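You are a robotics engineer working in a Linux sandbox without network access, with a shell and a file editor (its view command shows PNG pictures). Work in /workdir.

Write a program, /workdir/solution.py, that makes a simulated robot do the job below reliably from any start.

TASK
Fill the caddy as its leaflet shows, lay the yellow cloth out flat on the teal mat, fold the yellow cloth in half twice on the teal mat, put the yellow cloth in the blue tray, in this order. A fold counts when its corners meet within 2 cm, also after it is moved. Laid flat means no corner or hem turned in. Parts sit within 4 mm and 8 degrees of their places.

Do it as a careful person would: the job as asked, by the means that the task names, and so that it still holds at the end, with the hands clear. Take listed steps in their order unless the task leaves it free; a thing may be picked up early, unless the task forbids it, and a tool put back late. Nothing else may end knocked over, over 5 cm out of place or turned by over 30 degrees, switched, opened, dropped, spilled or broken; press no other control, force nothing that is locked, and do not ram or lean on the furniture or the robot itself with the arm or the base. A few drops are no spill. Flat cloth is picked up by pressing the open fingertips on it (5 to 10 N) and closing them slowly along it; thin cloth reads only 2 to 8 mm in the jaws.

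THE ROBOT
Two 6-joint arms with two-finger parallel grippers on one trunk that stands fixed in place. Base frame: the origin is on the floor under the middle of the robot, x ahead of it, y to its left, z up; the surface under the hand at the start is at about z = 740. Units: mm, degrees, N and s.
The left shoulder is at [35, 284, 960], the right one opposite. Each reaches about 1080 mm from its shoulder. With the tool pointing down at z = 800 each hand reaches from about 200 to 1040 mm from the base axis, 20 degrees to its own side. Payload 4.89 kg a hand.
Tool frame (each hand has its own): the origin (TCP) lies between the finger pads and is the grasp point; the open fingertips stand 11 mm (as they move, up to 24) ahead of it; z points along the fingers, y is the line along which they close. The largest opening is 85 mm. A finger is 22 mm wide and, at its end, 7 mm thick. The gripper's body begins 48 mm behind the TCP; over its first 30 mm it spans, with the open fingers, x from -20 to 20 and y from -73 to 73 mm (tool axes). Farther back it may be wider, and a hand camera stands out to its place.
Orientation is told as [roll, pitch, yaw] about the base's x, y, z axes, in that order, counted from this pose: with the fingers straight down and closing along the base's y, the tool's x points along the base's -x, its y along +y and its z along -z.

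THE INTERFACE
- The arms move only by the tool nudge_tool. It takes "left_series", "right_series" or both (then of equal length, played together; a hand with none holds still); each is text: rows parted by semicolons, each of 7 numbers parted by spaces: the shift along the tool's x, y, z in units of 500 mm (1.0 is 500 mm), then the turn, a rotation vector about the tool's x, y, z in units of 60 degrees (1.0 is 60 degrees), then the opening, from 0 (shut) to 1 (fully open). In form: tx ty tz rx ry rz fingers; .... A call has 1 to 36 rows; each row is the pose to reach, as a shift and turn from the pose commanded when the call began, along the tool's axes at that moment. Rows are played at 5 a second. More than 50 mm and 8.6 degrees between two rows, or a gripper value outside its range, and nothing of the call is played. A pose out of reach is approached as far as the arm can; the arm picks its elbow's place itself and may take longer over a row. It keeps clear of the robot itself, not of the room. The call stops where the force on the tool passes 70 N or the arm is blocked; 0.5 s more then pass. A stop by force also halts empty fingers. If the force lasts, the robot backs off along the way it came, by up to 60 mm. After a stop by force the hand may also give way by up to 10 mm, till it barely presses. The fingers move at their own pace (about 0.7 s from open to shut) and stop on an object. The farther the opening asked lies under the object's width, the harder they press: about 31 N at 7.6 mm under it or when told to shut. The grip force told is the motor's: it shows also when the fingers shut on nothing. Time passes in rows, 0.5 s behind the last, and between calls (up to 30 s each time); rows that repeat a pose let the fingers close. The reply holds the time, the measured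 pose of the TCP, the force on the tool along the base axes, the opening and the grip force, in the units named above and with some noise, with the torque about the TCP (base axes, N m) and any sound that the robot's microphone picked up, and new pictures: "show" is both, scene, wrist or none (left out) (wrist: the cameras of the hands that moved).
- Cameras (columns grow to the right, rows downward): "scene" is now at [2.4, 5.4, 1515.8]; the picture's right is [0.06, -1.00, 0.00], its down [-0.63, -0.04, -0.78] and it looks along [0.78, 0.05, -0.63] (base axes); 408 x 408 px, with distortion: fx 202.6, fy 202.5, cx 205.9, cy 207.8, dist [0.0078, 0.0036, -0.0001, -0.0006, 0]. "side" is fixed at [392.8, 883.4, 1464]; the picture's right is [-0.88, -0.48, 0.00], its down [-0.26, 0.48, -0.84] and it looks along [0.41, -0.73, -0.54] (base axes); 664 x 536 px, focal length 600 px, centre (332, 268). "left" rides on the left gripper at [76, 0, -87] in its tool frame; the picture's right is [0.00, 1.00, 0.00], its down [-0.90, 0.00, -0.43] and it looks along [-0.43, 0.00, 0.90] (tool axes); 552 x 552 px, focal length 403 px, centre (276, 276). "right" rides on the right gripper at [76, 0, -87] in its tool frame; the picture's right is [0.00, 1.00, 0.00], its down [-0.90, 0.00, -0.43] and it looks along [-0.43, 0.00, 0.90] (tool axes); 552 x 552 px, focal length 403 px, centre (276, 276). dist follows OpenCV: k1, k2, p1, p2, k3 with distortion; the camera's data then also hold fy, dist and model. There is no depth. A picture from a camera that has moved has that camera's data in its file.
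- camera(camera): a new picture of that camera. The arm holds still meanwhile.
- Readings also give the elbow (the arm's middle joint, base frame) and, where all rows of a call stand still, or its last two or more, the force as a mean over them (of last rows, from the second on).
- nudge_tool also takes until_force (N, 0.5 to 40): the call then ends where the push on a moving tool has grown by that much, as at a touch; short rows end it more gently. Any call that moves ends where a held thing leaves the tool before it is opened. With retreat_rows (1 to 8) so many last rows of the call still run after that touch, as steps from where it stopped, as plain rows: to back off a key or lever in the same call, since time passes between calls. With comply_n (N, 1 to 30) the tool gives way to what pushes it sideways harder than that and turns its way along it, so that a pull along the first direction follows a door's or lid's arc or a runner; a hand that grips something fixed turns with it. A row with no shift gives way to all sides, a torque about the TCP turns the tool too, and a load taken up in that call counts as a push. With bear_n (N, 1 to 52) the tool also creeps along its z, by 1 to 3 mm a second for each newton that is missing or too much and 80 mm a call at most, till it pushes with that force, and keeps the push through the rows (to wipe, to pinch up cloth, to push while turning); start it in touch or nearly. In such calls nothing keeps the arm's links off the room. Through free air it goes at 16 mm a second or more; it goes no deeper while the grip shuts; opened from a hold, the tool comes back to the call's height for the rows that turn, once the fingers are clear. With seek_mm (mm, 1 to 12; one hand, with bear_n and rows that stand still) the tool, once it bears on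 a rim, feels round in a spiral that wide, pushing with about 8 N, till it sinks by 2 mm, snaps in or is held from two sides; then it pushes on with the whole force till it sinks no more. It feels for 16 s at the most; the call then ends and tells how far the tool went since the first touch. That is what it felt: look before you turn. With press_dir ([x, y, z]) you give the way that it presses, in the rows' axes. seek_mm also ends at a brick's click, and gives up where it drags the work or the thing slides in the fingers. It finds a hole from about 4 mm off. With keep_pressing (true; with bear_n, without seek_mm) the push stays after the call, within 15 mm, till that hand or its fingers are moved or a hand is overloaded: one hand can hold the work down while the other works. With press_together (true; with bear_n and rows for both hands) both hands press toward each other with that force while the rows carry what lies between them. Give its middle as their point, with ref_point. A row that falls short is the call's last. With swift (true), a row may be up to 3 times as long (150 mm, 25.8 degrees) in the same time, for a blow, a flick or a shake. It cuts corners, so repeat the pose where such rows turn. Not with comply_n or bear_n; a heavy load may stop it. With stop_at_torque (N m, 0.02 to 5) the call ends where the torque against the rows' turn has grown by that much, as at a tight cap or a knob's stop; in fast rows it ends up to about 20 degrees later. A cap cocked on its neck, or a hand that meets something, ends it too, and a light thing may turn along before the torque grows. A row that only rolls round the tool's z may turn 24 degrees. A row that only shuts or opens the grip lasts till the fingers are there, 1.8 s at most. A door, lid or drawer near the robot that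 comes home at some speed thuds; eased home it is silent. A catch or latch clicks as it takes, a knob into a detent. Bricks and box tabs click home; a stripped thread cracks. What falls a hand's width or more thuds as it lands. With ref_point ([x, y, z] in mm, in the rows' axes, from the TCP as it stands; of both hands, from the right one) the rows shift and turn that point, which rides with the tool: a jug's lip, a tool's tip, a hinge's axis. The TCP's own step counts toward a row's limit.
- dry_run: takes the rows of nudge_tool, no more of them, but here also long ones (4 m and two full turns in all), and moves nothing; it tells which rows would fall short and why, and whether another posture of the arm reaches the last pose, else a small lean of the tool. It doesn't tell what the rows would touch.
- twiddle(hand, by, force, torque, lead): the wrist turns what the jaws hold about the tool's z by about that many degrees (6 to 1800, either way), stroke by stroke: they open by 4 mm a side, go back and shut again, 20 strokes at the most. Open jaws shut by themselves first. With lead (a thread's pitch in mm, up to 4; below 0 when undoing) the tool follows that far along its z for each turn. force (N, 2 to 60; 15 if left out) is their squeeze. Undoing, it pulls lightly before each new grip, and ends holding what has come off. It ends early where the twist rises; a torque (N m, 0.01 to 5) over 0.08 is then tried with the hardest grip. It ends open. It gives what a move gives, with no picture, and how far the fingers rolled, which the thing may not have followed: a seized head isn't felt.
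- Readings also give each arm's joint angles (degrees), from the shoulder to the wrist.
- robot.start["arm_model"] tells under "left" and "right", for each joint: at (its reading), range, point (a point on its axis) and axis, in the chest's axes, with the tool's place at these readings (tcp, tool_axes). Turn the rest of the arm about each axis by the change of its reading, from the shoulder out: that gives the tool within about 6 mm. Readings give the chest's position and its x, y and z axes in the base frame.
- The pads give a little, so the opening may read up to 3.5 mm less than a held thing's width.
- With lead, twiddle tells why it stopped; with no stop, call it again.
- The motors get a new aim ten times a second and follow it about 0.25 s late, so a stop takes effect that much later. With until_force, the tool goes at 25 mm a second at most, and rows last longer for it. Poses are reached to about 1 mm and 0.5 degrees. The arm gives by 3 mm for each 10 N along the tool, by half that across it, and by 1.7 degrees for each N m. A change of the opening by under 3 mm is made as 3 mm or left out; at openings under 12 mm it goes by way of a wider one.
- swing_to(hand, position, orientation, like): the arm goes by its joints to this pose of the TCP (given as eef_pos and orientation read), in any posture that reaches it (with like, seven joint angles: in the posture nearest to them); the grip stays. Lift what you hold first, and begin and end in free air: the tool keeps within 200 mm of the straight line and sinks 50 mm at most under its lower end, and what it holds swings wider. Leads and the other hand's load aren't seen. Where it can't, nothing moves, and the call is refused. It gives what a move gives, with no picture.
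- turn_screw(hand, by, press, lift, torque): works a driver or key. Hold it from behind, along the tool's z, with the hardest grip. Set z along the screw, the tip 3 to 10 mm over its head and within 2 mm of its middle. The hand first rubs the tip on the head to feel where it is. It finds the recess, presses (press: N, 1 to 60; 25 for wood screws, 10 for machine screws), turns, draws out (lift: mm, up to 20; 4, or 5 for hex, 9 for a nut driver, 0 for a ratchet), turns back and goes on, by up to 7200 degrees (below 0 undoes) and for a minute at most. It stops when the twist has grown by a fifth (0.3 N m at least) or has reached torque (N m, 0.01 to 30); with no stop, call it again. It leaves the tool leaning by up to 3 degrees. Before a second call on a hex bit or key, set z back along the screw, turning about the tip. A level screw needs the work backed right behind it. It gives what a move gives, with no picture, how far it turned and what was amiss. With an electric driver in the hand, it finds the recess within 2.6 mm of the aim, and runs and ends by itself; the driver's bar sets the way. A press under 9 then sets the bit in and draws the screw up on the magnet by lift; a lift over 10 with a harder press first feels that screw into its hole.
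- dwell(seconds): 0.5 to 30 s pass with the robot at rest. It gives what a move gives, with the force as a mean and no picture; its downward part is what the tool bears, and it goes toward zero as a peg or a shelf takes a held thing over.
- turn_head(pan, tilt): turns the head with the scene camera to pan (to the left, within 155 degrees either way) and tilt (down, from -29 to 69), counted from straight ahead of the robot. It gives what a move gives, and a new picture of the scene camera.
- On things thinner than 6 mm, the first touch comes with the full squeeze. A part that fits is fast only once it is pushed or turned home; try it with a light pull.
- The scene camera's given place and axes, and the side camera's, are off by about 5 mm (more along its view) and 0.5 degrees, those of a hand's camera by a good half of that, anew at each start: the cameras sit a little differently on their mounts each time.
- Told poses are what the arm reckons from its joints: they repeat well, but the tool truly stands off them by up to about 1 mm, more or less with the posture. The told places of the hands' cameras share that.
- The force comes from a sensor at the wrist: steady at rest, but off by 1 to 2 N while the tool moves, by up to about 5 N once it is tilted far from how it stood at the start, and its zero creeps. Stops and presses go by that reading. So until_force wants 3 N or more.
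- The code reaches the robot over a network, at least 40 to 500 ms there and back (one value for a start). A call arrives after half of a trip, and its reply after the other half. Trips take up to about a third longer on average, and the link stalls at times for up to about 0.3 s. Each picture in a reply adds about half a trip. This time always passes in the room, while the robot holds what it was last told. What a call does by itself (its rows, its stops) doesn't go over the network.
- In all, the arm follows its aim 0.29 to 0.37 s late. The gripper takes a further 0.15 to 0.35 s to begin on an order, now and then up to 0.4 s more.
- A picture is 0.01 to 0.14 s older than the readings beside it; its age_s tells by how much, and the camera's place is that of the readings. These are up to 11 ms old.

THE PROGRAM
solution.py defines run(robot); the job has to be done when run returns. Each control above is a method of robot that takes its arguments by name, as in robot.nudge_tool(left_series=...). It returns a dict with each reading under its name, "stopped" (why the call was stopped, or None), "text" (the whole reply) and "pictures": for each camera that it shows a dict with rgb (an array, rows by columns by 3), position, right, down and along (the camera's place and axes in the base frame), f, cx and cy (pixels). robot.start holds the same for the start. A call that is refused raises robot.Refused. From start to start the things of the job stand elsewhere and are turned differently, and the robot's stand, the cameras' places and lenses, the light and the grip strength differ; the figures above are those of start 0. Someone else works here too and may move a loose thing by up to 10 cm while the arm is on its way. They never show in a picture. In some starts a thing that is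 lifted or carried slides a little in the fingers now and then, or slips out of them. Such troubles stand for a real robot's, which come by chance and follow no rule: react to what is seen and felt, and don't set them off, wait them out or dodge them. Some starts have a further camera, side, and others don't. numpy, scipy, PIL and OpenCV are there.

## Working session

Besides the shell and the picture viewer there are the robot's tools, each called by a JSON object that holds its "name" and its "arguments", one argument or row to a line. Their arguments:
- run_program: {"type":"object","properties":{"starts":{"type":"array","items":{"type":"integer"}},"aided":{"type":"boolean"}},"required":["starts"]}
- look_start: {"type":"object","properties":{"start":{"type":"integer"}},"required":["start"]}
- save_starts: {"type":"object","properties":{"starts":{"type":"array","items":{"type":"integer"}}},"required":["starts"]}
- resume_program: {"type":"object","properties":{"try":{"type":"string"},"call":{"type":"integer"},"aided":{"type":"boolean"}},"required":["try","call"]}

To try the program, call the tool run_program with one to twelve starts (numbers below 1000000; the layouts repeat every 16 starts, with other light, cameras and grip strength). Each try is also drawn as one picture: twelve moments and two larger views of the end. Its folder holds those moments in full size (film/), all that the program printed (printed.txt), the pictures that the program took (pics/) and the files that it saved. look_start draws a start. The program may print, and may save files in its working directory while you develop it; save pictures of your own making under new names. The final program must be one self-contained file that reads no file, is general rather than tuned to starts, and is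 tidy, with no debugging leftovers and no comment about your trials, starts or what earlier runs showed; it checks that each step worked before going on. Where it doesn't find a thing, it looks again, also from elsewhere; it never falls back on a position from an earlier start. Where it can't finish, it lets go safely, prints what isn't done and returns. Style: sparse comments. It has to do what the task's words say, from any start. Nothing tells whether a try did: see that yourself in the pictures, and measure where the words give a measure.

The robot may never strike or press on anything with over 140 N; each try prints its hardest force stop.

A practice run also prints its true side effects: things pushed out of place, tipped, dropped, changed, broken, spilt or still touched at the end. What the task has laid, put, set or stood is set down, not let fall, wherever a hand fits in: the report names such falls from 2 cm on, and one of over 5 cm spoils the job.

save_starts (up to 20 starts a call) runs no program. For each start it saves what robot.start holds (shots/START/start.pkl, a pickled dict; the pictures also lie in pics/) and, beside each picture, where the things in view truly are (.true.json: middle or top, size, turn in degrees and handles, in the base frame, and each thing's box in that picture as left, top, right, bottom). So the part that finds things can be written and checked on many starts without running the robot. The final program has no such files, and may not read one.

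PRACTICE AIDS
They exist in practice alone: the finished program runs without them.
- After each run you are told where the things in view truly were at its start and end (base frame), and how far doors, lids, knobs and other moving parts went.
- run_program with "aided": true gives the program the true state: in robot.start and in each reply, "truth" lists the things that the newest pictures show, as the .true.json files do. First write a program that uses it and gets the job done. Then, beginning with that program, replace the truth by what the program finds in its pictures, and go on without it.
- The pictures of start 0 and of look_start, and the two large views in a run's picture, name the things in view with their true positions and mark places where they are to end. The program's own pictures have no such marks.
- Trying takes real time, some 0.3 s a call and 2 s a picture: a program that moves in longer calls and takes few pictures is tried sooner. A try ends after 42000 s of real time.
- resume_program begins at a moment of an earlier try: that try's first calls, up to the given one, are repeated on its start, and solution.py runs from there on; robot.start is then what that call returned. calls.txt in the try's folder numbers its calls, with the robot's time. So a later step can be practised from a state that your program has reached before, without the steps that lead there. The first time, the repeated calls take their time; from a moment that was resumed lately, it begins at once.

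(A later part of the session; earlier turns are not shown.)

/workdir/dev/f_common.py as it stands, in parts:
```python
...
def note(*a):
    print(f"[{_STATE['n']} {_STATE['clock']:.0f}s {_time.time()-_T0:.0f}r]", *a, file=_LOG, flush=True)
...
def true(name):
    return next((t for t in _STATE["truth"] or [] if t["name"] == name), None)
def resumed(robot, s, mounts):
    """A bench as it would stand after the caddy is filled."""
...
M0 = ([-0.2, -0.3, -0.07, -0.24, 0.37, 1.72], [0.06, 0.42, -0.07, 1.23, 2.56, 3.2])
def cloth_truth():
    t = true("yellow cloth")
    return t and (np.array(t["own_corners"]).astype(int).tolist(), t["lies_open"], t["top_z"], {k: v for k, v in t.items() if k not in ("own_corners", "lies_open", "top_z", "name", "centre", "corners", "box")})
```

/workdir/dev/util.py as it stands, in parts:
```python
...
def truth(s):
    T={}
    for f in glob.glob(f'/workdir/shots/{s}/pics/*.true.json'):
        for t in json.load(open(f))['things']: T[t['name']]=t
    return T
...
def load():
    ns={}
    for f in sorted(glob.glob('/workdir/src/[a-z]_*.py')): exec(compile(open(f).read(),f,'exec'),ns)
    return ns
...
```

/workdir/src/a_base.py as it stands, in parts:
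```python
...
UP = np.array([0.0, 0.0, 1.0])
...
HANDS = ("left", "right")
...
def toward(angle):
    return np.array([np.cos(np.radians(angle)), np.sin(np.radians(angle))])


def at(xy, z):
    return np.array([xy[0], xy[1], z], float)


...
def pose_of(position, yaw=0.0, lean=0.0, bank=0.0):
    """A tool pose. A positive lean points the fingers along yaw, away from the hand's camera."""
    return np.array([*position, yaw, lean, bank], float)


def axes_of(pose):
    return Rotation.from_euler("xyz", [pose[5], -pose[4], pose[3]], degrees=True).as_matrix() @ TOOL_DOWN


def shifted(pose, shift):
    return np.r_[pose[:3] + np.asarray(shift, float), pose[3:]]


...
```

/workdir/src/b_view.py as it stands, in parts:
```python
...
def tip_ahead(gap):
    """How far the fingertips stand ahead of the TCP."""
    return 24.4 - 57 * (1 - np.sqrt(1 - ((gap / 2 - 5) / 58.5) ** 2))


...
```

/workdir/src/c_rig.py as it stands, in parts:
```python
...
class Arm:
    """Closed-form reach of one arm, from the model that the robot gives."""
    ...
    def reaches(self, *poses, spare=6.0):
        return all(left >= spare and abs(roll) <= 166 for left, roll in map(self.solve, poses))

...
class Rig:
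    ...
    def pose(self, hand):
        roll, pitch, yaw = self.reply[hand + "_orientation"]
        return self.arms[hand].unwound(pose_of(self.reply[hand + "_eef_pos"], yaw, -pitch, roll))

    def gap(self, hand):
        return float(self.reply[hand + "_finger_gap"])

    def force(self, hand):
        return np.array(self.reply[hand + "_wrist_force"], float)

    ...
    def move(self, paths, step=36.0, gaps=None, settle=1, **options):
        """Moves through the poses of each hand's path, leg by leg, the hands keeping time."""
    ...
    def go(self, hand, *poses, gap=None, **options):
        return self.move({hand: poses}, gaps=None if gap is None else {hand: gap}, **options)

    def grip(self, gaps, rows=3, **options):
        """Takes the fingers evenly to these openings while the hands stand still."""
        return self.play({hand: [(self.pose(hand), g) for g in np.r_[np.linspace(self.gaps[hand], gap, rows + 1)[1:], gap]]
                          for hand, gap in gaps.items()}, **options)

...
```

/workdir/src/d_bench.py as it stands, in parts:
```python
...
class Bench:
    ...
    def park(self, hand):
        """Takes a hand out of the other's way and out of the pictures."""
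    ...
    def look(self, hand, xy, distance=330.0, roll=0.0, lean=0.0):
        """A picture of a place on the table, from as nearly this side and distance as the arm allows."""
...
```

```bash
cd /workdir && cat src/c_rig.py src/d_bench.py
```

```text
# ---------------------------------------------------------------- arms

class Arm:
    """Closed-form reach of one arm, from the model that the robot gives."""

    def __init__(self, start, hand):
        model = start["arm_model"][hand]
        p = np.array(model["point"], float)
        across = np.array(model["axis"][1], float)
        self.base = p[0] + start["chest position"]
        self.length = sum(norm(v - across * (v @ across)) for v in (p[3] - p[1], p[4] - p[3]))
        self.offset = float((p[5] - p[0]) @ across)
        self.wrist = abs(float((p[6] - p[5]) @ model["axis"][5]))
        self.tool = abs(float((model["tcp"] - p[5]) @ model["axis"][6]))

    def bearing(self, position):
        w = np.asarray(position[:2]) - self.base[:2]
        return heading(w) - np.degrees(np.arcsin(np.clip(self.offset / max(norm(w), 1.0), -1, 1)))

    def solve(self, pose):
        """The arm's spare length, and the wrist's roll, at this pose."""
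        axes = axes_of(pose)
        centre = pose[:3] - self.tool * axes[:, 2]
        out = at(toward(self.bearing(centre)), 0.0)
        across = np.cross(UP, out)
        link = unit(np.cross(axes[:, 2], across))
        joint = centre - self.base - self.wrist * link
        roll = np.degrees(np.arctan2(np.cross(link, axes[:, 0]) @ axes[:, 2], -link @ axes[:, 0]))
        return self.length - np.hypot(joint @ out, joint[2]), roll

    def reaches(self, *poses, spare=6.0):
        return all(left >= spare and abs(roll) <= 166 for left, roll in map(self.solve, poses))

    def unwound(self, pose):
        """The same pose, its yaw counted so that going straight to it stays in the wrist's range."""
        bearing = self.bearing(pose[:3] - self.tool * axes_of(pose)[:, 2])
        roll = self.solve(pose)[1]
        return np.r_[pose[:3], bearing + roll + wrap(pose[3] - bearing - roll), pose[4:]]


class Rig:
    """Moves the hands through poses given in the base frame."""

    def __init__(self, robot):
        self.robot = robot
        self.reply = robot.start
        self.arms = {hand: Arm(robot.start, hand) for hand in HANDS}
        self.gaps = {hand: min(WIDE, self.gap(hand)) for hand in HANDS}
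        self.mounts = {}
        self.gains = {name: white_gains(picture) for name, picture in robot.start["pictures"].items()}

    def pose(self, hand):
        roll, pitch, yaw = self.reply[hand + "_orientation"]
        return self.arms[hand].unwound(pose_of(self.reply[hand + "_eef_pos"], yaw, -pitch, roll))

    def gap(self, hand):
        return float(self.reply[hand + "_finger_gap"])

    def force(self, hand):
        return np.array(self.reply[hand + "_wrist_force"], float)

    def play(self, rows, **options):
        """Plays rows of (pose, gap) for one hand or both; returns why the robot stopped, if it did."""
        total, done = len(next(iter(rows.values()))), 0
        while done < total:
            origin = {hand: self.pose(hand) for hand in rows}
            count = min(36, total - done)
            while count > 1 and any(norm(r[done + count - 1][0][3:] - origin[h][3:]) > 165 for h, r in rows.items()):
                count -= 1
            series = {}
            for hand, own in rows.items():
                axes = axes_of(origin[hand])
                lines = []
                for pose, gap in own[done:done + count]:
                    shift = axes.T @ (pose[:3] - origin[hand][:3]) / 500
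                    rotation = Rotation.from_matrix(axes.T @ axes_of(pose)).as_rotvec(degrees=True) / 60
                    lines.append(" ".join(f"{v:.5f}" for v in (*shift, *rotation, np.clip(gap / WIDE, 0, 1))))
                    self.gaps[hand] = gap
                series[hand + "_series"] = ";".join(lines)
            self.reply = self.robot.nudge_tool(**series, **options)
            done += count
            if self.reply["stopped"]:
                return self.reply["stopped"]
            if done < total and any(norm(self.pose(h)[:3] - r[done - 1][0][:3]) > 8 for h, r in rows.items()):
                return "fell short"
        return None

    def move(self, paths, step=36.0, gaps=None, settle=1, **options):
        """Moves through the poses of each hand's path, leg by leg, the hands keeping time."""
        here = {hand: self.pose(hand) for hand in paths}
        rows = {hand: [] for hand in paths}
        gaps = {**self.gaps, **(gaps or {})}
        for leg in zip(*paths.values()):
            goal = {hand: self.arms[hand].unwound(pose) for hand, pose in zip(paths, leg)}
            n = int(max(max(norm(goal[h][:3] - here[h][:3]) / step,
                            np.abs(goal[h][3:] - here[h][3:]).sum() / 7.5) for h in paths)) + 1
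            for hand in paths:
                rows[hand] += [(p, gaps[hand]) for p in np.linspace(here[hand], goal[hand], n + 1)[1:]]
            here = goal
        return self.play({hand: r + r[-1:] * settle for hand, r in rows.items()}, **options)

    def go(self, hand, *poses, gap=None, **options):
        return self.move({hand: poses}, gaps=None if gap is None else {hand: gap}, **options)

    def grip(self, gaps, rows=3, **options):
        """Takes the fingers evenly to these openings while the hands stand still."""
        return self.play({hand: [(self.pose(hand), g) for g in np.r_[np.linspace(self.gaps[hand], gap, rows + 1)[1:], gap]]
                          for hand, gap in gaps.items()}, **options)

    def view(self, camera, picture=None):
        picture = picture or self.robot.camera(camera=camera)["pictures"][camera]
        gains = self.gains[camera] if camera in self.gains else white_gains(picture)
        return View(picture, gains, self.mounts.get(camera), self.gap(camera) if camera in HANDS else None)


# ---------------------------------------------------------------- the work bench

@functools.lru_cache(maxsize=None)
def hand_balls(gap):
    """Balls (x, y, z, radius) in tool axes that cover the hand and its camera."""
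    points = np.vstack([(a + b) / 2 for block in gripper_blocks(gap)[:4]
                        for a, b in itertools.combinations_with_replacement(block, 2)])
    points = np.unique(np.rint(points), axis=0)
    return np.vstack([np.c_[points, np.zeros(len(points))], [0, 0, -95, 45], [0, 0, -160, 48],
                      [*(CAMERA + [5, 0, -15]), 32], [45, 0, -115, 22], [-50, 0, -125, 30]])


def eye_pose(target, distance, yaw, lean, above=6.0):
    """The tool pose whose camera sees the target at this distance, some degrees above the picture's middle."""
    axes = axes_of(pose_of((0, 0, 0), yaw, lean))
    along = axes @ turn([0, 1, 0], above - CAMERA_TILT) @ UP
    return pose_of(target - distance * along - axes @ CAMERA, yaw, lean)


class Bench:
    """What is known of the table, and how to get about over it."""

    def __init__(self, robot):
        self.rig = Rig(robot)
        self.table = 740.0
        self.mat = self.caddy = self.block = self.tray = None
        self.parts = [Part("mould", "purple")] + [Part(kind, colour) for kind in RINGS for colour in ("white", "pink")]
        self.heap = None

    def on_mat(self, x, y, z=0.0):
        return placed([x, y, z], self.mat)

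    def ground(self, xy):
        return self.table + MAT_HEIGHT * (np.abs(own_axes(xy, self.mat)).max() < MAT_SIDE / 2 + 12)

    def columns(self, skip=None):
        """What stands in the way, as upright cylinders (x, y, top, radius)."""
        found = [np.c_[placed(part.columns[:, :3], part.where), part.columns[:, 3]]
                 for part in self.parts if part.where is not None and part is not skip]
        if self.caddy is not None:
            rings = np.array([(side * x, y, z, r) for x, y, _, r, z in RINGS.values() for side in (-1, 1)])
            found.append(np.c_[placed(rings[:, :3], self.caddy), rings[:, 3]])
            found.append(np.c_[placed(sheet_of(170, 110, CADDY_FLOOR + 4, 4), self.caddy), np.full(16, 38)])
        if self.block is not None:
            found.append(np.c_[placed([(x, 0, 35) for x in (-28, 0, 28)], self.block), np.full(3, 32)])
        if self.tray is not None:
            found.append(np.c_[placed(rectangle(212, 212, TRAY_RIM, 14), self.tray), np.full(56, 8)])
        return np.vstack(found + [[0, 0, 0, 0]])

    def clearance(self, poses, gap, skip=None, load=None):
        """The least room, at each pose, between the hand with its load and what stands on the table."""
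        balls = hand_balls(round(gap))
        if load is not None:
            balls = np.vstack([balls, np.c_[load, np.zeros(len(load))]])
        columns, room = self.columns(skip), []
        for pose in poses:
            points = balls[:, :3] @ axes_of(pose).T + pose[:3]
            near = columns[(np.linalg.norm(columns[:, :2] - pose[:2], axis=1) < 260) | (columns[:, 3] == 0)]
            beside = np.linalg.norm(points[:, None, :2] - near[:, :2], axis=2) - near[:, 3]
            free = np.maximum(beside, points[:, None, 2] - near[:, 2]).min(1)
            if self.mat is not None:
                # The leaflet leans back behind the mat.
                ahead = own_axes(points, self.mat)[:, 0] - MAT_SIDE / 2 - 45
                free = np.minimum(free, 0.9 * (0.45 * (points[:, 2] - self.table) - ahead))
            room.append((free - balls[:, 3]).min())
        return np.array(room)

    def drawn_in(self, hand, pose, by):
        return shifted(pose, at(-by * unit(pose[:2] - self.rig.arms[hand].base[:2]), 0))

    def route(self, hand, goal, gap, skip=None, load=None):
        """The lowest of a few simple ways to the goal that stays in reach and clear of things."""
        arm = self.rig.arms[hand]
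        start, goal = self.rig.pose(hand), arm.unwound(goal)
        need = min(14.0, self.clearance([start, goal], gap, skip, load).min() - 2)
        spare = min(4.0, arm.solve(start)[0] - 1)
        across = at(unit(spin(90)[:2, :2] @ (goal - start)[:2]), 0)
        lowest = min(start[2], goal[2])
        for z in [0.0, *np.arange(lowest + 20, max(lowest + 200, self.table + 300), 20)]:
            for inward, aside in ((0, 0), (60, 0), (0, 70), (0, -70), (130, 0), (220, 0)):
                ends = [at_height(p, max(p[2], z)) for p in (start, goal)]
                ends = [p if arm.reaches(p, spare=spare) else self.drawn_in(hand, p, 8 - arm.solve(p)[0]) for p in ends]
                vias = [shifted(self.drawn_in(hand, ends[0] + share * (ends[1] - ends[0]), inward), aside * across)
                        for share in (0.25, 0.75) if inward or aside]
                path = [start, ends[0], *vias, ends[1], goal]
                path = [b for a, b in zip(path, path[1:]) if norm(b - a) > 1e-6] or [goal]
                steps = [p for a, b in zip([start] + path, path) for p in np.linspace(a, b, int(norm(b - a) / 12) + 2)]
                if arm.reaches(*steps, spare=spare) and all(
                        self.clearance([p], gap, skip, load)[0] >= need for p in steps):
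                    return path
        raise Trouble(f"no free way for the {hand} hand")

    def travel(self, hand, goal, gap=None, skip=None, load=None, **options):
        gap = self.rig.gaps[hand] if gap is None else gap
        path = self.route(hand, goal, max(gap, self.rig.gap(hand)), skip, load)
        return self.rig.go(hand, *path, gap=gap, **options)

    def park(self, hand):
        """Takes a hand out of the other's way and out of the pictures."""
        arm = self.rig.arms[hand]
        side = np.sign(arm.base[1])
        y = side * np.clip(side * self.mat[1] + 420, 380, 620)
        goal = pose_of((540, y, self.table + 280), arm.bearing((540, y)))
        if norm(self.rig.pose(hand)[:3] - goal[:3]) > 30:
            self.travel(hand, goal, WIDE)

    def look(self, hand, xy, distance=330.0, roll=0.0, lean=0.0):
        """A picture of a place on the table, from as nearly this side and distance as the arm allows."""
        arm = self.rig.arms[hand]
        target, yaw = at(xy, self.table + 15), arm.bearing(xy) + roll
        tilts = [lean + more * np.sign(np.cos(np.radians(roll))) for more in (0, 7, 14, 21)]
        poses = [eye_pose(target, distance, yaw, tilt) for tilt in tilts]
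        poses = [at_height(pose, max(pose[2], self.table + 150)) for pose in poses]
        pose = next((p for p in poses if arm.reaches(p, spare=15)), poses[-1])
        while not arm.reaches(pose, spare=15) and norm(pose[:2] - arm.base[:2]) > 400:
            pose = self.drawn_in(hand, pose, 10)
        self.travel(hand, pose, WIDE, settle=2)
        return self.rig.view(hand)

    def spot(self, shape, views, xy, span, least, allowed=None, z=None):
        """Where the pictures show this shape within span of xy, or None."""
        best = (0.0, None)
        for view in views:
            for where, score in shape.candidates([view], at(xy, self.table if z is None else z), span, allowed):
                if score >= least:
                    where = shape.fit([view], where, reaches=(12, 7, 4, 2))
                    support, seen = shape.support(view, where)
                    if support > 0.55 and seen > 0.45 and score * support * seen > best[0]:
                        best = (score * support * seen, where)
        return best[1]

    def search(self, name, finder, first):
        """Looks here and there over the table till the finder has its thing."""
        places = [(x, y) for y in (0, 220, 420, -220, -420, 620) for x in (-90, 90)]
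        places = [self.on_mat(x, y)[:2] for x, y in places]
        for k, xy in enumerate([first, first] + sorted(places, key=lambda p: norm(p - first))):
            hand = max(HANDS, key=lambda h: 250 * (h == "left") - norm(xy - self.rig.arms[h].base[:2]))
            self.park(other(hand))
            found = finder(self.look(hand, xy, 340, roll=(0, 70, -40)[min(k, 2)]), xy)
            if found is not None:
                return found
        raise Trouble(f"the {name} is nowhere to be seen")

    def find_mat(self):
        rig = self.rig
        views = [rig.view(name, picture) for name, picture in rig.robot.start["pictures"].items() if name != "side"]
        for pan in (0, 30, -30, None):
            where, score = next(MAT.candidates(views, np.array([800.0, 0.0, self.table]), 600))
            if score > 0.5:
                self.mat = stand(where, self.table, wrap(where[3], 90))
                return
            if pan is not None:
                views = [rig.view("scene", rig.robot.turn_head(pan=pan, tilt=42)["pictures"]["scene"])]
        raise Trouble("the teal mat is nowhere to be seen")

    def find_caddy(self):
        first = self.on_mat(50, 380)[:2] if self.caddy is None else self.caddy[:2]
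        self.caddy = self.search("caddy", lambda view, xy: self.spot(CADDY, [view], xy, 200, 0.5), first)

    def survey(self):
        """Finds the fixtures and measures how the hands' cameras sit."""
        rig = self.rig
        self.find_mat()
        for _ in range(3):
            self.find_caddy()
            views = [self.look("left", self.caddy[:2], *how)
                     for how in ((225, 0, 0), (250, -75, -10), (270, -150, -20), (260, 110, -15))]
            mount, caddy = CADDY.calibrate(views, self.caddy, 1.0)
            if min(CADDY.support(view, caddy)[0] for view in views) > 0.8:
                break
        else:
            raise Trouble("the pictures of the caddy do not agree")
        rig.mounts["left"], self.caddy, self.table = mount, caddy, caddy[2]
        self.park("left")
        self.mat[2] = self.table
        views = [self.look("right", self.on_mat(x, y)[:2], *how) for x, y, *how in
                 ((-20, -20, 400, 0, 0), (-110, -110, 230, -100, -15), (-20, -40, 380, 150, -20), (-100, -110, 240, 60, -15))]
        self.mat = MAT.fit(views[:1], self.mat, reaches=(30, 14, 7, 3))
        rig.mounts["right"], mat = MAT.calibrate(views, self.mat, 0.1)
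        self.mat = stand(mat, self.table, mat[3])
        self.tray = self.spot(TRAY, views, self.mat[:2], 450, 0.6)
        return views


def other(hand):
    return HANDS[1 - HANDS.index(hand)]
```

```bash
cd /workdir && cat src/e_caddy.py dev/f_common.py dev/f_fill.py dev/f_x.py dev/util.py dev/show.py dev/build.sh
```

```text
# ---------------------------------------------------------------- filling the caddy

class Part:
    """A part of the set: how it looks, how it is held and where it belongs in the caddy."""

    # width in the jaws, squeeze, height of the hold, how far ahead of the TCP the hold lies, height, radius
    SIZES = {"mould": (46.0, 5.0, 11.5, 17.0, 16.0, 25.0), "pot": (41.5, 5.0, 35.0, 7.0, 41.0, 21.0),
             "cup": (55.0, 4.0, 57.0, 7.0, 62.0, 28.0), "rod": (9.0, 7.0, 97.0, 10.0, 110.0, 5.0)}

    def __init__(self, kind, colour):
        self.kind, self.colour, self.name = kind, colour, f"{colour} {kind}"
        self.width, self.squeeze, self.hold, self.ahead, self.height, self.radius = self.SIZES[kind]
        self.opening = self.width + 19
        self.where, self.seated = None, False
        if kind == "mould":
            self.shape, self.seat, self.rim = MOULD, at(MOULD_SEAT, CADDY_FLOOR), 6.0
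            self.columns = np.array([(x, 0, self.height, self.radius) for x in (-28, 0, 28)])
            self.foot = oblong(102, 47, 0, 24)
        else:
            x, y, _, _, top = RINGS[kind]
            self.shape = None if kind == "rod" else {"pot": pot_shape, "cup": cup_shape}[kind](colour)
            self.seat, self.rim = np.array([SIDES[colour] * x, y, CADDY_FLOOR]), top - CADDY_FLOOR
            self.columns = np.array([(0, 0, self.height, self.radius)])
            self.foot = circle(self.radius, 0, 14)

    def grasp(self, where, yaw, lean):
        axes = axes_of(pose_of((0, 0, 0), yaw, lean))
        hold = self.hold + (11 * abs(np.sin(np.radians(lean))) if self.kind == "mould" else 0)
        return pose_of(where[:3] + hold * UP - self.ahead * axes[:, 2], yaw, lean)


def backed(pose, by):
    return shifted(pose, -by * axes_of(pose)[:, 2])


class Filler:
    """Puts the parts into the caddy in the leaflet's order."""

    LEANS = (0, 9, -9, 17, -17, 25, -25, 33, -33)

    def __init__(self, bench):
        self.bench, self.rig = bench, bench.rig

    def run(self, views):
        bench = self.bench
        bench.park("right")
        for part in bench.parts:
            if part.kind != "rod":
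                part.where = self.spot(part, views, bench.mat[:2], 300)
        self.find_block()
        for part in bench.parts:
            if part.where is None:
                self.find(part)
        for part in bench.parts:
            for _ in range(7):
                if not part.seated:
                    self.bring(part)
            if not part.seated:
                raise Trouble(f"the {part.name} is not in its place")

    def seat_of(self, part):
        caddy = self.bench.caddy
        where = placed(part.seat, caddy)
        return stand(where, where[2], caddy[3])

    # -- seeing the parts

    def spot(self, part, views, xy, span):
        """Where the pictures show this loose part, or None."""
        bench = self.bench

        def allowed(ground):
            free = (np.abs(own_axes(ground, bench.caddy)) > (120, 90)).any(-1)
            return free & (np.abs(own_axes(ground, bench.mat) - (0, 0))[..., 0] < MAT_SIDE / 2 + 45)

        least = {"mould": 0.7, "pot": 0.7, "cup": 0.72 if part.colour == "pink" else 0.55}[part.kind]
        for view in views:
            where = bench.spot(part.shape, [view], xy, span, least, allowed, bench.ground(xy))
            if where is not None:
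                where = part.shape.fit([view], stand(where, bench.ground(where), where[3]), reaches=(5, 3, 2))
                if part.kind == "mould":
                    where = max(where, where + 180 * YAW, key=lambda w: WELLS.support(view, w)[0])
                return where
        return None

    def spot_rods(self, view, xy, span):
        """Finds the block and which rod stands in which of its holes."""
        bench = self.bench
        block = bench.spot(BLOCK, [view], xy, span, 0.7)
        if block is None:
            return None
        bench.block = block
        holes = [stand(placed([x, 0, 0], block), bench.table + 5) for x in (-28, 28)]
        waiting = [part for part in bench.parts if part.kind == "rod" and not part.seated]
        for part in waiting:
            shares = [view.shows("pink" if part.colour == "pink" else "pale", placed(np.outer(range(33, 52, 2), UP), hole))
                      for hole in holes]
            k = int(np.argmax([share for share, _ in shares]))
            part.where = holes[k] if shares[k][0] > 0.6 else None
        return block

    def find_block(self):
        bench = self.bench
        first = bench.on_mat(-150, 310)[:2] if bench.block is None else bench.block[:2]
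        bench.search("rod block", lambda view, xy: self.spot_rods(view, xy, 200), first)

    def find(self, part):
        bench = self.bench
        if part.kind == "rod":
            self.find_block()
            if part.where is None:
                raise Trouble(f"the {part.name} is not in its block")
        else:
            first = bench.mat[:2] if part.where is None else part.where[:2]
            part.where = bench.search(part.name, lambda view, xy: self.spot(part, [view], xy, 220), first)

    def refresh(self, view, xy):
        """Takes note of loose parts that this picture shows somewhere else."""
        for part in self.bench.parts:
            if part.kind != "rod" and not part.seated and part.where is not None and norm(part.where[:2] - xy) < 220:
                where = self.spot(part, [view], part.where[:2], 115)
                if where is not None:
                    part.where = where

    # -- planning

    def holds(self, hand, part, where, lean, rise, gap):
        """The yaws from which this hand can hold the part there, with a cost for each."""
        arm, found = self.rig.arms[hand], {}
        for yaw in (0, 180) if part.kind == "mould" else range(0, 360, 10):
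            pose = part.grasp(where, where[3] + yaw, lean)
            if arm.reaches(pose, shifted(pose, rise * UP), backed(pose, 60)):
                room = self.bench.clearance([pose, backed(pose, 25)], gap, part).min()
                if room > 3:
                    spare, roll = arm.solve(pose)
                    found[yaw] = abs(roll) / 60 + max(0, 16 - room) / 3 + max(0, 25 - spare) / 10
        return found

    def plan(self, hand, part, goals):
        """How this hand can take the part to one of the goals: the goal, the lean and both yaws."""
        best = (np.inf, None)
        for lean in self.LEANS:
            picks = self.holds(hand, part, part.where, lean, 40, part.opening) if abs(lean) / 8 < best[0] else {}
            for goal in goals if picks else ():
                puts = self.holds(hand, part, goal, lean, part.rim + 18, part.width + 12)
                for a, b in itertools.product(picks, puts):
                    cost = picks[a] + puts[b] + abs(lean) / 8
                    if cost < best[0] and (a == b or part.kind != "mould"):
                        best = (cost, (goal, lean, part.where[3] + a, goal[3] + b))
        return best[1]

    def halfway(self, part):
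        """Free spots on the mat, nearest to the left arm first, to hand a part over at."""
        bench = self.bench
        columns = bench.columns(part)
        spots = [bench.on_mat(x, y, MAT_HEIGHT) for x in range(-130, 131, 20) for y in range(-130, 131, 20)]
        room = [min(45, (np.linalg.norm(columns[:, :2] - s[:2], axis=1) - columns[:, 3]).min() - part.foot[:, 0].max())
                for s in spots]
        base = self.rig.arms["left"].base[:2]
        order = sorted(range(len(spots)), key=lambda k: max(norm(spots[k][:2] - base), 820) - 4 * room[k])
        return [stand(spots[k], spots[k][2], yaw) for k in order[:6] for yaw in ((0, 90) if part.kind == "mould" else (0,))]

    # -- handling

    def bring(self, part):
        """One try at taking the part to its seat, or nearer to it."""
        bench = self.bench
        seat = self.seat_of(part)
        for hand, to_seat in (("left", True), ("right", True), ("right", False), ("left", False)):
            plan = self.plan(hand, part, [seat] if to_seat else self.halfway(part))
            if plan:
                break
        else:
            raise Trouble(f"the {part.name} is out of reach")
        goal, lean, pick_yaw, put_yaw = plan
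        note("bring", part.name, hand, to_seat, lean, round(pick_yaw), round(put_yaw), part.where[:4].round(1))
        bench.park(other(hand))
        held = self.pick(hand, part, pick_yaw, lean)
        if held is not None:
            self.put(hand, part, held, goal, put_yaw, lean, to_seat)

    def pick(self, hand, part, yaw, lean):
        """Takes the part up; returns where its foot is in tool axes, or None if it has to be planned anew."""
        bench, rig = self.bench, self.rig
        was = part.where
        bench.travel(hand, backed(part.grasp(was, yaw, lean), 60), WIDE, settle=2)
        view = rig.view(hand)
        if part.kind == "rod":
            seen = self.spot_rods(view, bench.block[:2], 115) is not None and part.where is not None
        else:
            self.refresh(view, was[:2])
            seen = part.where is not was
        if not seen:
            part.where = was
            self.find(part)
            return None
        if part.kind == "mould":
            yaw += wrap(part.where[3] - was[3])
        grasp = part.grasp(part.where, yaw, lean)
        note("seen", (part.where - was)[:4].round(1))
        if norm(part.where[:2] - was[:2]) > 12 or abs(wrap(yaw - rig.pose(hand)[3])) > 15 or \
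                bench.clearance([grasp], part.opening, part)[0] < 1:
            return None
        rig.go(hand, backed(grasp, 45), gap=part.opening, settle=3)
        if rig.go(hand, grasp, step=5, settle=2, until_force=6):
            note("stopped", rig.reply["stopped"])
            rig.go(hand, backed(grasp, 60))
            return None
        rig.grip({hand: part.width - part.squeeze}, rows=5)
        here = rig.pose(hand)
        note("gripped", rig.gap(hand), rig.reply[hand + "_gripper_force"], (here - grasp).round(1))
        if not self.holding(hand, part):
            rig.grip({hand: part.opening})
            rig.go(hand, backed(grasp, 60))
            return None
        held = axes_of(here).T @ (part.where[:3] - here[:3]) * (1, 0, 1)
        rig.go(hand, shifted(here, (40 if part.kind == "rod" else 22) * UP), step=8)
        return held

    def holding(self, hand, part):
        return part.width - part.squeeze + 0.8 < self.rig.gap(hand) < part.width + 3

    def put(self, hand, part, held, goal, yaw, lean, to_seat):
        bench, rig = self.bench, self.rig
        axes = axes_of(pose_of((0, 0, 0), yaw, lean))
        foot = part.foot @ spin(yaw).T @ axes + held
        load = np.vstack([foot, foot + min(part.height, 30) * UP @ axes])
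        rise = part.rim + 18 if to_seat else 22
        down = pose_of(goal[:3] - axes @ held, yaw, lean)
        stopped = bench.travel(hand, shifted(down, rise * UP), skip=part, load=load, step=24, settle=2)
        note("carried", stopped, rig.gap(hand))
        view = rig.view(hand)
        if to_seat:
            caddy = CADDY.fit([view], bench.caddy, reaches=(5, 3, 2))
            note("caddy", (caddy - bench.caddy)[:4].round(2), np.round(CADDY.support(view, caddy), 2))
        rig.go(hand, shifted(down, (rise - 14) * UP), settle=2)
        note("over", (rig.pose(hand) - down).round(1))
        stopped = rig.go(hand, shifted(down, -2 * UP), step=2.5, until_force=4)
        note("down", stopped, (rig.pose(hand) - down).round(1), rig.force(hand))
        if rig.pose(hand)[2] - down[2] > 2.5:
            rig.grip({hand: rig.gaps[hand]}, bear_n=8, seek_mm=4, press_dir=list(-UP @ axes))
            note("seek", rig.reply["stopped"], rig.reply["text"][-300:], (rig.pose(hand) - down).round(1))
        rig.grip({hand: part.width + 12}, rows=4)
        rig.go(hand, backed(rig.pose(hand), 30), backed(rig.pose(hand), 60), step=15, settle=2)
        view = rig.view(hand)
        part.where, part.seated = goal, to_seat


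# ---- development only
import json as _json, traceback as _tb, time as _time
_LOG = open("log.txt", "w")
_STATE = {"n": 0, "truth": None, "clock": 0}
def note(*a):
    print(f"[{_STATE['n']} {_STATE['clock']:.0f}s {_time.time()-_T0:.0f}r]", *a, file=_LOG, flush=True)
_T0 = _time.time()
np.set_printoptions(suppress=True, linewidth=200, precision=2)
class Spy:
    def __init__(s, r):
        s._r = r; s.start = r.start; s.Refused = r.Refused; s._t = open("truth.jsonl", "w")
        _STATE["truth"] = r.start.get("truth")
    def __getattr__(s, name):
        def call(**k):
            r = getattr(s._r, name)(**k); _STATE["n"] += 1
            _STATE["clock"] = r.get("clock", _STATE["clock"])
            rec = {"n": _STATE["n"], "name": name, "opts": {a: b for a, b in k.items() if "series" not in a}, "stopped": r.get("stopped")}
            rec.update({a: b for a, b in r.items() if a.startswith(HANDS) and "joint" not in a and "elbow" not in a})
            if r.get("pictures"):
                rec["cam"] = {c: np.array(p["position"]).tolist() for c, p in r["pictures"].items()}
                if r.get("truth"): _STATE["truth"] = rec["truth"] = r["truth"]
            rec["say"] = [l for l in r.get("text", "").split("\n") if not l.startswith(("left_", "right_", "chest", "head", "clock", "left joints", "right joints", "taken"))]
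            print(_json.dumps(rec, default=float), file=s._t, flush=True)
            return r
        return call
def true(name):
    return next((t for t in _STATE["truth"] or [] if t["name"] == name), None)
def resumed(robot, s, mounts):
    """A bench as it would stand after the caddy is filled."""
    import pickle, glob
    first = pickle.load(open(f"/workdir/shots/{s}/start.pkl", "rb"))
    spy = Spy(robot); spy.start = {**first, **{k: v for k, v in robot.start.items() if k != "pictures"}}
    bench = Bench(spy); T = {}
    for f in glob.glob(f"/workdir/shots/{s}/pics/*.true.json"):
        T.update({t["name"]: t for t in _json.load(open(f))["things"]})
    bench.mat = stand(T["teal mat"]["top"], 740); bench.tray = stand(T["blue tray"]["centre"], 740)
    bench.caddy = stand(T["pouring caddy"]["centre"], 740, T["pouring caddy"]["yaw"])
    bench.block = stand(T["rod block"]["centre"], 740, T["rod block"]["yaw"])
    for p in bench.parts:
        w = placed(p.seat, bench.caddy); p.where, p.seated = stand(w, w[2], bench.caddy[3]), True
    bench.rig.mounts = {h: np.array(m) for h, m in zip(HANDS, mounts)}
    return bench
M0 = ([-0.2, -0.3, -0.07, -0.24, 0.37, 1.72], [0.06, 0.42, -0.07, 1.23, 2.56, 3.2])
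def cloth_truth():
    t = true("yellow cloth")
    return t and (np.array(t["own_corners"]).astype(int).tolist(), t["lies_open"], t["top_z"], {k: v for k, v in t.items() if k not in ("own_corners", "lies_open", "top_z", "name", "centre", "corners", "box")})
def run(robot):
    try:
        bench = Bench(Spy(robot))
        views = bench.survey()
        note(bench.rig.mounts, bench.mat, bench.caddy, bench.tray)
        Filler(bench).run(views)
        bench.park("left")
    except Exception:
        note(_tb.format_exc()); print(_tb.format_exc()[-600:])
def run(robot):
  try:
    bench = resumed(robot, 0, M0); rig = bench.rig; rig.gaps["right"] = 0
    eye = pose_of((690,130,1060), -40, -5)
    rig.go("left", pose_of((600,330,1060), -40, 0))
    for a, b, yaw, lean in (((800,170),(800,-200),10,0), ((780,170),(780,-200),100,0), ((940,0),(640,-150),10,20), ((700,100),(900,-200),10,10)):
        rig.go("right", pose_of((780,-60,1150), 10, 20), step=25)
        rig.go("right", pose_of((*a,1125), yaw, 35 if yaw < 50 else 0, 0 if yaw < 50 else -35), step=20, settle=3)
        note(rig.pose("right"))
        rig.go("right", pose_of((*b,790), yaw, lean), step=20, settle=3)
        rig.go("left", eye); rig.view("left"); note(rig.gap("right"), cloth_truth())
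        rig.go("left", pose_of((600,330,1060), -40, 0))
  except Exception:
        note(_tb.format_exc()); print(_tb.format_exc()[-600:])
import json,glob,numpy as np,cv2
from PIL import Image
def pic(path):
    d=json.load(open(path[:-4]+'.json')); d={k:(np.array(v,float) if isinstance(v,list) else v) for k,v in d.items()}
    d['rgb']=np.array(Image.open(path).convert('RGB')); return d
def truth(s):
    T={}
    for f in glob.glob(f'/workdir/shots/{s}/pics/*.true.json'):
        for t in json.load(open(f))['things']: T[t['name']]=t
    return T
def sheet(ims,cols,out='/workdir/out/m.png',scale=1,labels=None):
    ims=[np.array(Image.open(i).convert('RGB')) if isinstance(i,str) else i for i in ims]
    ims=[np.dstack([i]*3) if i.ndim==2 else i for i in ims]
    ims=[cv2.resize(np.ascontiguousarray(i).astype(np.uint8),None,fx=scale,fy=scale,interpolation=cv2.INTER_AREA if scale<1 else cv2.INTER_CUBIC) for i in ims]
    h=max(i.shape[0] for i in ims);w=max(i.shape[1] for i in ims)
    S=np.zeros((h*((len(ims)-1)//cols+1),w*cols,3),np.uint8)
    for k,i in enumerate(ims):
        if labels: cv2.putText(i,str(labels[k]),(4,16),0,.5,(255,0,0),2)
        S[k//cols*h:k//cols*h+i.shape[0],k%cols*w:k%cols*w+i.shape[1]]=i
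    Image.fromarray(S).save(out)
def load():
    ns={}
    for f in sorted(glob.glob('/workdir/src/[a-z]_*.py')): exec(compile(open(f).read(),f,'exec'),ns)
    return ns
def draw(view,pts,im=None,col=(0,255,0),k=1):
    if im is None: im=cv2.resize(view.rgb.astype(np.uint8),None,fx=k,fy=k,interpolation=cv2.INTER_CUBIC)
    for u,v in view.project(pts):
        if abs(u)<1e4 and abs(v)<1e4: cv2.circle(im,(int(((u+.5)*k-.5)*16),int(((v+.5)*k-.5)*16)),16,col,-1,cv2.LINE_AA,4)
    return im
import sys,os; sys.path.insert(0,'/workdir/dev')
from util import *
# show.py run [cols scale slice pattern]
d=sorted(glob.glob(f'/workdir/runs/{sys.argv[1]}*'))[0]; a=sys.argv[2:]
cols=int(a[0]) if a else 4; scale=float(a[1]) if len(a)>1 else .7
fs=[f for f in sorted(glob.glob(d+'/pics/*'+(a[3] if len(a)>3 else '')+'.png')) if not os.path.basename(f).startswith('000')]
if len(a)>2: fs=eval(f'fs[{a[2]}]') if ':' in a[2] else [fs[int(i)] for i in a[2].split(',')]
ims=[np.array(Image.open(f).convert('RGB')) for f in fs]; ims=[cv2.resize(i,(552,552*i.shape[0]//i.shape[1]),interpolation=cv2.INTER_AREA) for i in ims]
sheet(ims,cols,scale=scale,labels=[os.path.basename(f)[:-4] for f in fs])
#!/bin/bash
# build.sh [footer]  : joins src/*.py and an optional development footer into solution.py
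cd /workdir; cat src/[a-z]_*.py $@ > solution.py; python3 -m py_compile solution.py && wc -l solution.py
```

View /workdir/out/m.png

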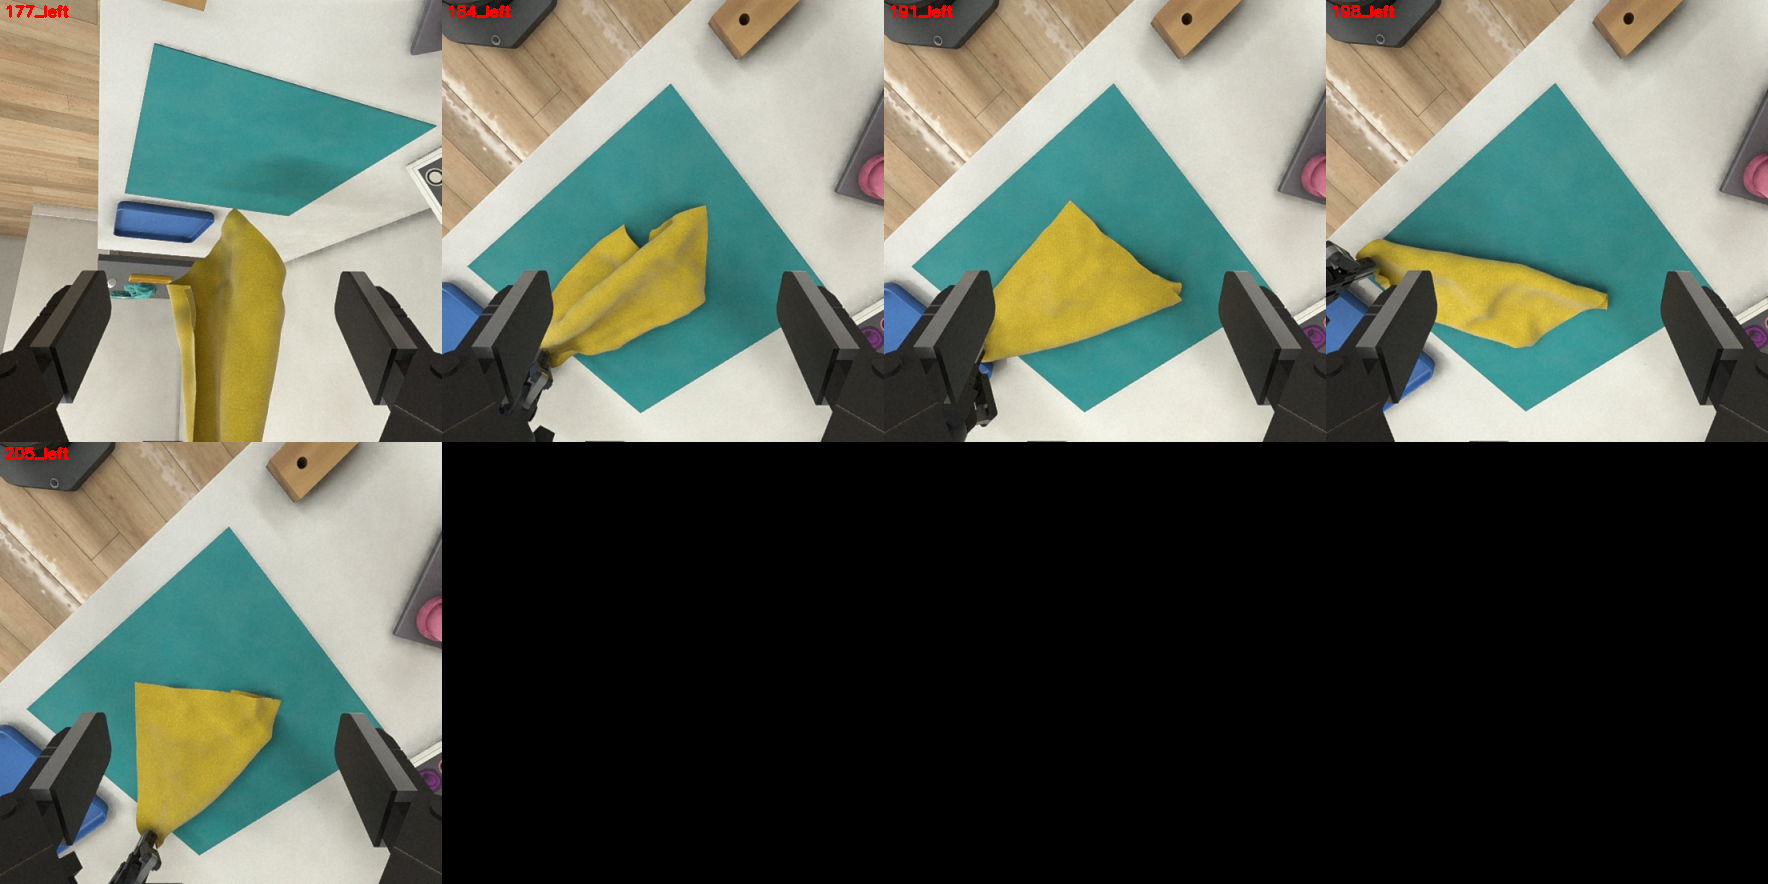

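```bash
cd /workdir && ls runs runs/007_start0 && tail -5 runs/007_start0/calls.txt | cut -c1-200; python3 - <<'E'
import json
for l in open('/workdir/runs/007_start0/truth.jsonl'):
    r=json.loads(l)
    if 'truth' in r: last=r
print([t for t in last['truth'] if 'cloth' in t['name']])
E
cat > /tmp/r.py <<'E'
import sys; sys.path.insert(0,'/workdir/dev')
from util import *
import pickle
ns=load(); globals().update(ns)
st=pickle.load(open('/workdir/shots/0/start.pkl','rb'))
a=Arm(st,'right'); print(a.base,a.length,a.offset,a.wrist,a.tool)
for z in (755,850,1000,1100,1200):
    row=[]
    for lean in (0,10,20,30,45,60,80):
        r=max(r for r in range(500,1300,5) if a.reaches(pose_of((60+r,-420,z),0,lean)))
        row.append(r)
    print(z,row)
E
python3 /tmp/r.py
```

```text
runs:
002_start11
003_start0
004_start0
004_start11
004_start6
005_start0
006_start0
007_start0

runs/007_start0:
calls.txt
film
film.png
log.txt
pics
printed.txt
solution.py
truth.jsonl
164 438.8 s nudge_tool
165 445.3 s nudge_tool
166 447.7 s nudge_tool
167 447.9 s camera
168 450.4 s nudge_tool
[{'name': 'yellow cloth', 'centre': [846.0, -55.0, 752.0], 'corners': [[854.0, 103.0, 743.0], [701.0, -37.0, 743.0], [923.0, -204.0, 774.0], [931.0, -197.0, 767.0]], 'top_z': 781.0, 'own_corners': [[701.0, -37.0, 743.0], [796.0, 58.0, 743.0], [794.0, -11.0, 748.0], [904.0, -189.0, 763.0]], 'lies_open': 0.45}]
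[  60. -420.  960.] 816.9393470850516 133.95933 99.99525000000004 242.03416
755 [915, 960, 995, 1025, 1055, 1060, 1030]
850 [910, 950, 990, 1025, 1060, 1075, 1060]
1000 [870, 915, 960, 1000, 1050, 1075, 1075]
1100 [825, 875, 925, 970, 1025, 1060, 1070]
1200 [760, 815, 870, 920, 985, 1030, 1055]
```

```bash
cd /workdir && cat > dev/f_prim.py <<'E'

def tip_pose(xy, z, yaw, lean=0.0, gap=0.0):
    axes = axes_of(pose_of((0, 0, 0), yaw, lean))
    return pose_of(at(xy, z + 11 * abs(np.sin(np.radians(lean)))) - tip_ahead(gap) * axes[:, 2], yaw, lean)
def pinch(bench, hand, xy, yaw, lean=0.0, gap=40, force=7, top=745, rows=10):
    rig = bench.rig
    down = tip_pose(xy, 742, yaw, lean, gap)
    rig.go(hand, shifted(down, 70 * UP), gap=gap)
    rig.go(hand, shifted(down, (top - 742 + 8) * UP), settle=2)
    rig.go(hand, shifted(down, -3 * UP), step=4, until_force=3)
    z = rig.pose(hand)[2] - down[2]
    rig.grip({hand: 0}, rows=rows, bear_n=force, press_dir=list(-UP @ axes_of(down)))
    note("pinch", hand, z, rig.gap(hand), rig.force(hand), rig.pose(hand) - down)
def snap(bench, tag=""):
    bench.rig.robot.camera(camera="side"); t = cloth_truth(); note(tag, t, [bench.rig.gap(h) for h in HANDS])
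    return np.array(true("yellow cloth")["own_corners"])
E
cat > dev/f_x.py <<'E'
def run(robot):
  try:
    bench = resumed(robot, 0, M0); rig = bench.rig; rig.gaps["right"] = 0
    c = snap(bench)
    pinch(bench, "left", c[0,:2] + 26*toward(4), -86)
    snap(bench)
    L, R = rig.pose("left"), rig.pose("right")
    rig.move({"left": [shifted(L, 120*UP), pose_of((720, 60, 1060), -60)], "right": [shifted(R, 120*UP), pose_of((800, -110, 1060), 40, 10)]}, step=20)
    snap(bench)
    for half in (90, 100, 105, 110):
        rig.move({"left": [pose_of((760, half, 1060), -45)], "right": [pose_of((760, -half, 1060), 45)]}, step=10, settle=4)
        snap(bench, half); note(rig.force("left"), rig.force("right"))
        if rig.force("right")[1] - rig.force("left")[1] > 3: break
    half = min(half, 105)
    rig.move({"left": [pose_of((940, half, 1030), -30, 30)], "right": [pose_of((940, -half, 1030), 30, 30)]}, step=20, settle=5)
    snap(bench, "ahead")
    rig.move({"left": [pose_of((870, half, 930), -40, 15)], "right": [pose_of((870, -half, 930), 40, 15)]}, step=15, settle=1)
    snap(bench, "half")
    rig.move({"left": [pose_of((740, half, 800), -45, 0), pose_of((670, half, 771), -45, 0)], "right": [pose_of((740, -half, 800), 45, 0), pose_of((670, -half, 771), 45, 0)]}, step=15, settle=2)
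    snap(bench, "down")
    rig.grip({"left": 45, "right": 45}, rows=6)
    rig.move({h: [shifted(rig.pose(h), 120*UP)] for h in HANDS}, step=15)
    snap(bench, "free")
    bench.park("left"); bench.look("right", (780, 0), 380); note(cloth_truth())
  except Exception:
        note(_tb.format_exc()); print(_tb.format_exc()[-600:])
E
dev/build.sh dev/f_common.py dev/f_prim.py dev/f_x.py
```

```text
1024 solution.py
```

{"name": "resume_program", "arguments": {
  "try": "runs/007_start0",
  "call": 168,
  "aided": true
}}

```text
start 0: the program ran to its end; ended at 504 s after 28 calls; force stops 0; side effects: none; picture: runs/008_start0/film.png
truly, at the start (base frame, mm): pouring caddy middle [871.0, 415.0, 762.0], turned 125.0 degrees; three-well mould middle [823.0, -18.0, 750.0], turned 68.0 degrees; pink silicone cup middle [654.0, -118.0, 773.0], turned -98.0 degrees; pink mica pot middle [838.0, 134.0, 762.0], turned 105.0 degrees; pink stirring rod middle [633.0, 283.0, 800.0], turned 4.0 degrees; white silicone cup middle [962.0, 85.0, 773.0], turned 92.0 degrees; white mica pot middle [765.0, 91.0, 762.0], turned -23.0 degrees; white stirring rod middle [629.0, 339.0, 800.0], turned 4.0 degrees; yellow cloth middle [979.0, -329.0, 760.0], its own corners [[910.0, -360.0, 743.0], [994.0, -433.0, 750.0], [1000.0, -312.0, 784.0], [946.0, -191.0, 741.0]], 27% lying open; teal mat top [820.0, 0.0, 742.0], turned -90.0 degrees; pour tray top [730.0, -335.0, 744.0], turned -90.0 degrees; rod block middle [631.0, 311.0, 757.0], turned -86.0 degrees; blue tray middle [730.0, -335.0, 751.0], turned -90.0 degrees
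truly, at the end (base frame, mm): pouring caddy middle [872.0, 413.0, 762.0], turned 125.0 degrees; three-well mould middle [909.0, 440.0, 760.0], turned 125.0 degrees; pink silicone cup middle [882.0, 325.0, 783.0], turned -74.0 degrees; pink mica pot middle [959.0, 369.0, 772.0], turned 103.0 degrees; pink stirring rod middle [844.0, 365.0, 807.0], turned 56.0 degrees; white silicone cup middle [792.0, 454.0, 783.0], turned 78.0 degrees; white mica pot middle [862.0, 511.0, 772.0], turned -18.0 degrees; white stirring rod middle [818.0, 404.0, 807.0], turned 18.0 degrees; yellow cloth middle [803.0, -94.0, 753.0], its own corners [[879.0, -201.0, 744.0], [759.0, -79.0, 746.0], [908.0, -106.0, 743.0], [664.0, -93.0, 742.0]], 38% lying open; teal mat top [820.0, 0.0, 742.0], turned -90.0 degrees; pour tray top [730.0, -335.0, 744.0], turned -90.0 degrees; rod block middle [631.0, 311.0, 757.0], turned -86.0 degrees; blue tray middle [730.0, -335.0, 751.0], turned -90.0 degrees
```

```bash
cd /workdir; cut -c1-300 runs/008_start0/log.txt; python3 dev/show.py 008 4 .8 0:20
```

```text
[1 0s 380r]  ([[701, -38, 743], [796, 58, 743], [794, -11, 748], [904, -189, 762]], 0.45, 781.0, {}) [85.3, 2.0]
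[5 464s 451r] pinch left 1.1056215885470237 0.7 [0.2 0.8 7.3] [ 0.36 -0.71  2.51 -0.1  -0.2   0.1 ]
[6 464s 453r]  ([[722, -37, 742], [796, 58, 743], [792, -13, 747], [904, -189, 762]], 0.45, 781.0, {}) [0.7, 2.0]
[8 465s 462r]  ([[708, -54, 743], [796, 51, 743], [797, -22, 747], [906, -190, 807]], 0.46, 829.0, {}) [0.0, 2.0]
[10 473s 504r] 90 ([[708, -204, 822], [750, -63, 750], [744, -91, 794], [758, -83, 1028]], 0.16, 1048.0, {}) [0.0, 2.0]
[10 473s 504r] [ 0.2 -0.2 -0.8] [ 0.  -1.  -0.9]
[12 475s 515r] 100 ([[709, -210, 820], [749, -66, 750], [739, -100, 794], [758, -93, 1028]], 0.15, 1048.0, {}) [0.0, 2.0]
[12 475s 515r] [ 0.  -0.3 -0.6] [0.3 0.4 0. ]
[14 477s 525r] 105 ([[714, -217, 821], [748, -71, 750], [739, -103, 795], [759, -99, 1028]], 0.16, 1049.0, {}) [0.0, 2.0]
[14 477s 525r] [ 0.1 -0.6 -0.3] [-0.8  0.2 -1.1]
[16 479s 536r] 110 ([[716, -219, 819], [748, -71, 750], [738, -107, 795], [758, -103, 1028]], 0.16, 1049.0, {}) [0.0, 2.0]
[16 479s 536r] [ 0.2 -0.3 -0.5] [ 0.3  0.  -0.4]
[18 483s 556r] ahead ([[959, -184, 773], [837, -58, 750], [945, -139, 783], [952, -90, 1004]], 0.2, 1029.0, {}) [0.0, 2.0]
[20 486s 574r] half ([[967, -185, 743], [836, -57, 750], [945, -108, 745], [876, -93, 900]], 0.29, 924.0, {}) [0.0, 2.0]
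[22 492s 603r] down ([[878, -200, 743], [758, -79, 745], [906, -105, 743], [666, -97, 743]], 0.37, 787.0, {}) [0.0, 2.0]
[25 498s 624r] free ([[879, -201, 744], [759, -79, 746], [908, -106, 743], [664, -93, 742]], 0.38, 787.0, {}) [45.2, 44.9]
[28 504s 629r] ([[879, -201, 744], [759, -79, 746], [908, -106, 743], [664, -93, 742]], 0.38, 787.0, {})
```

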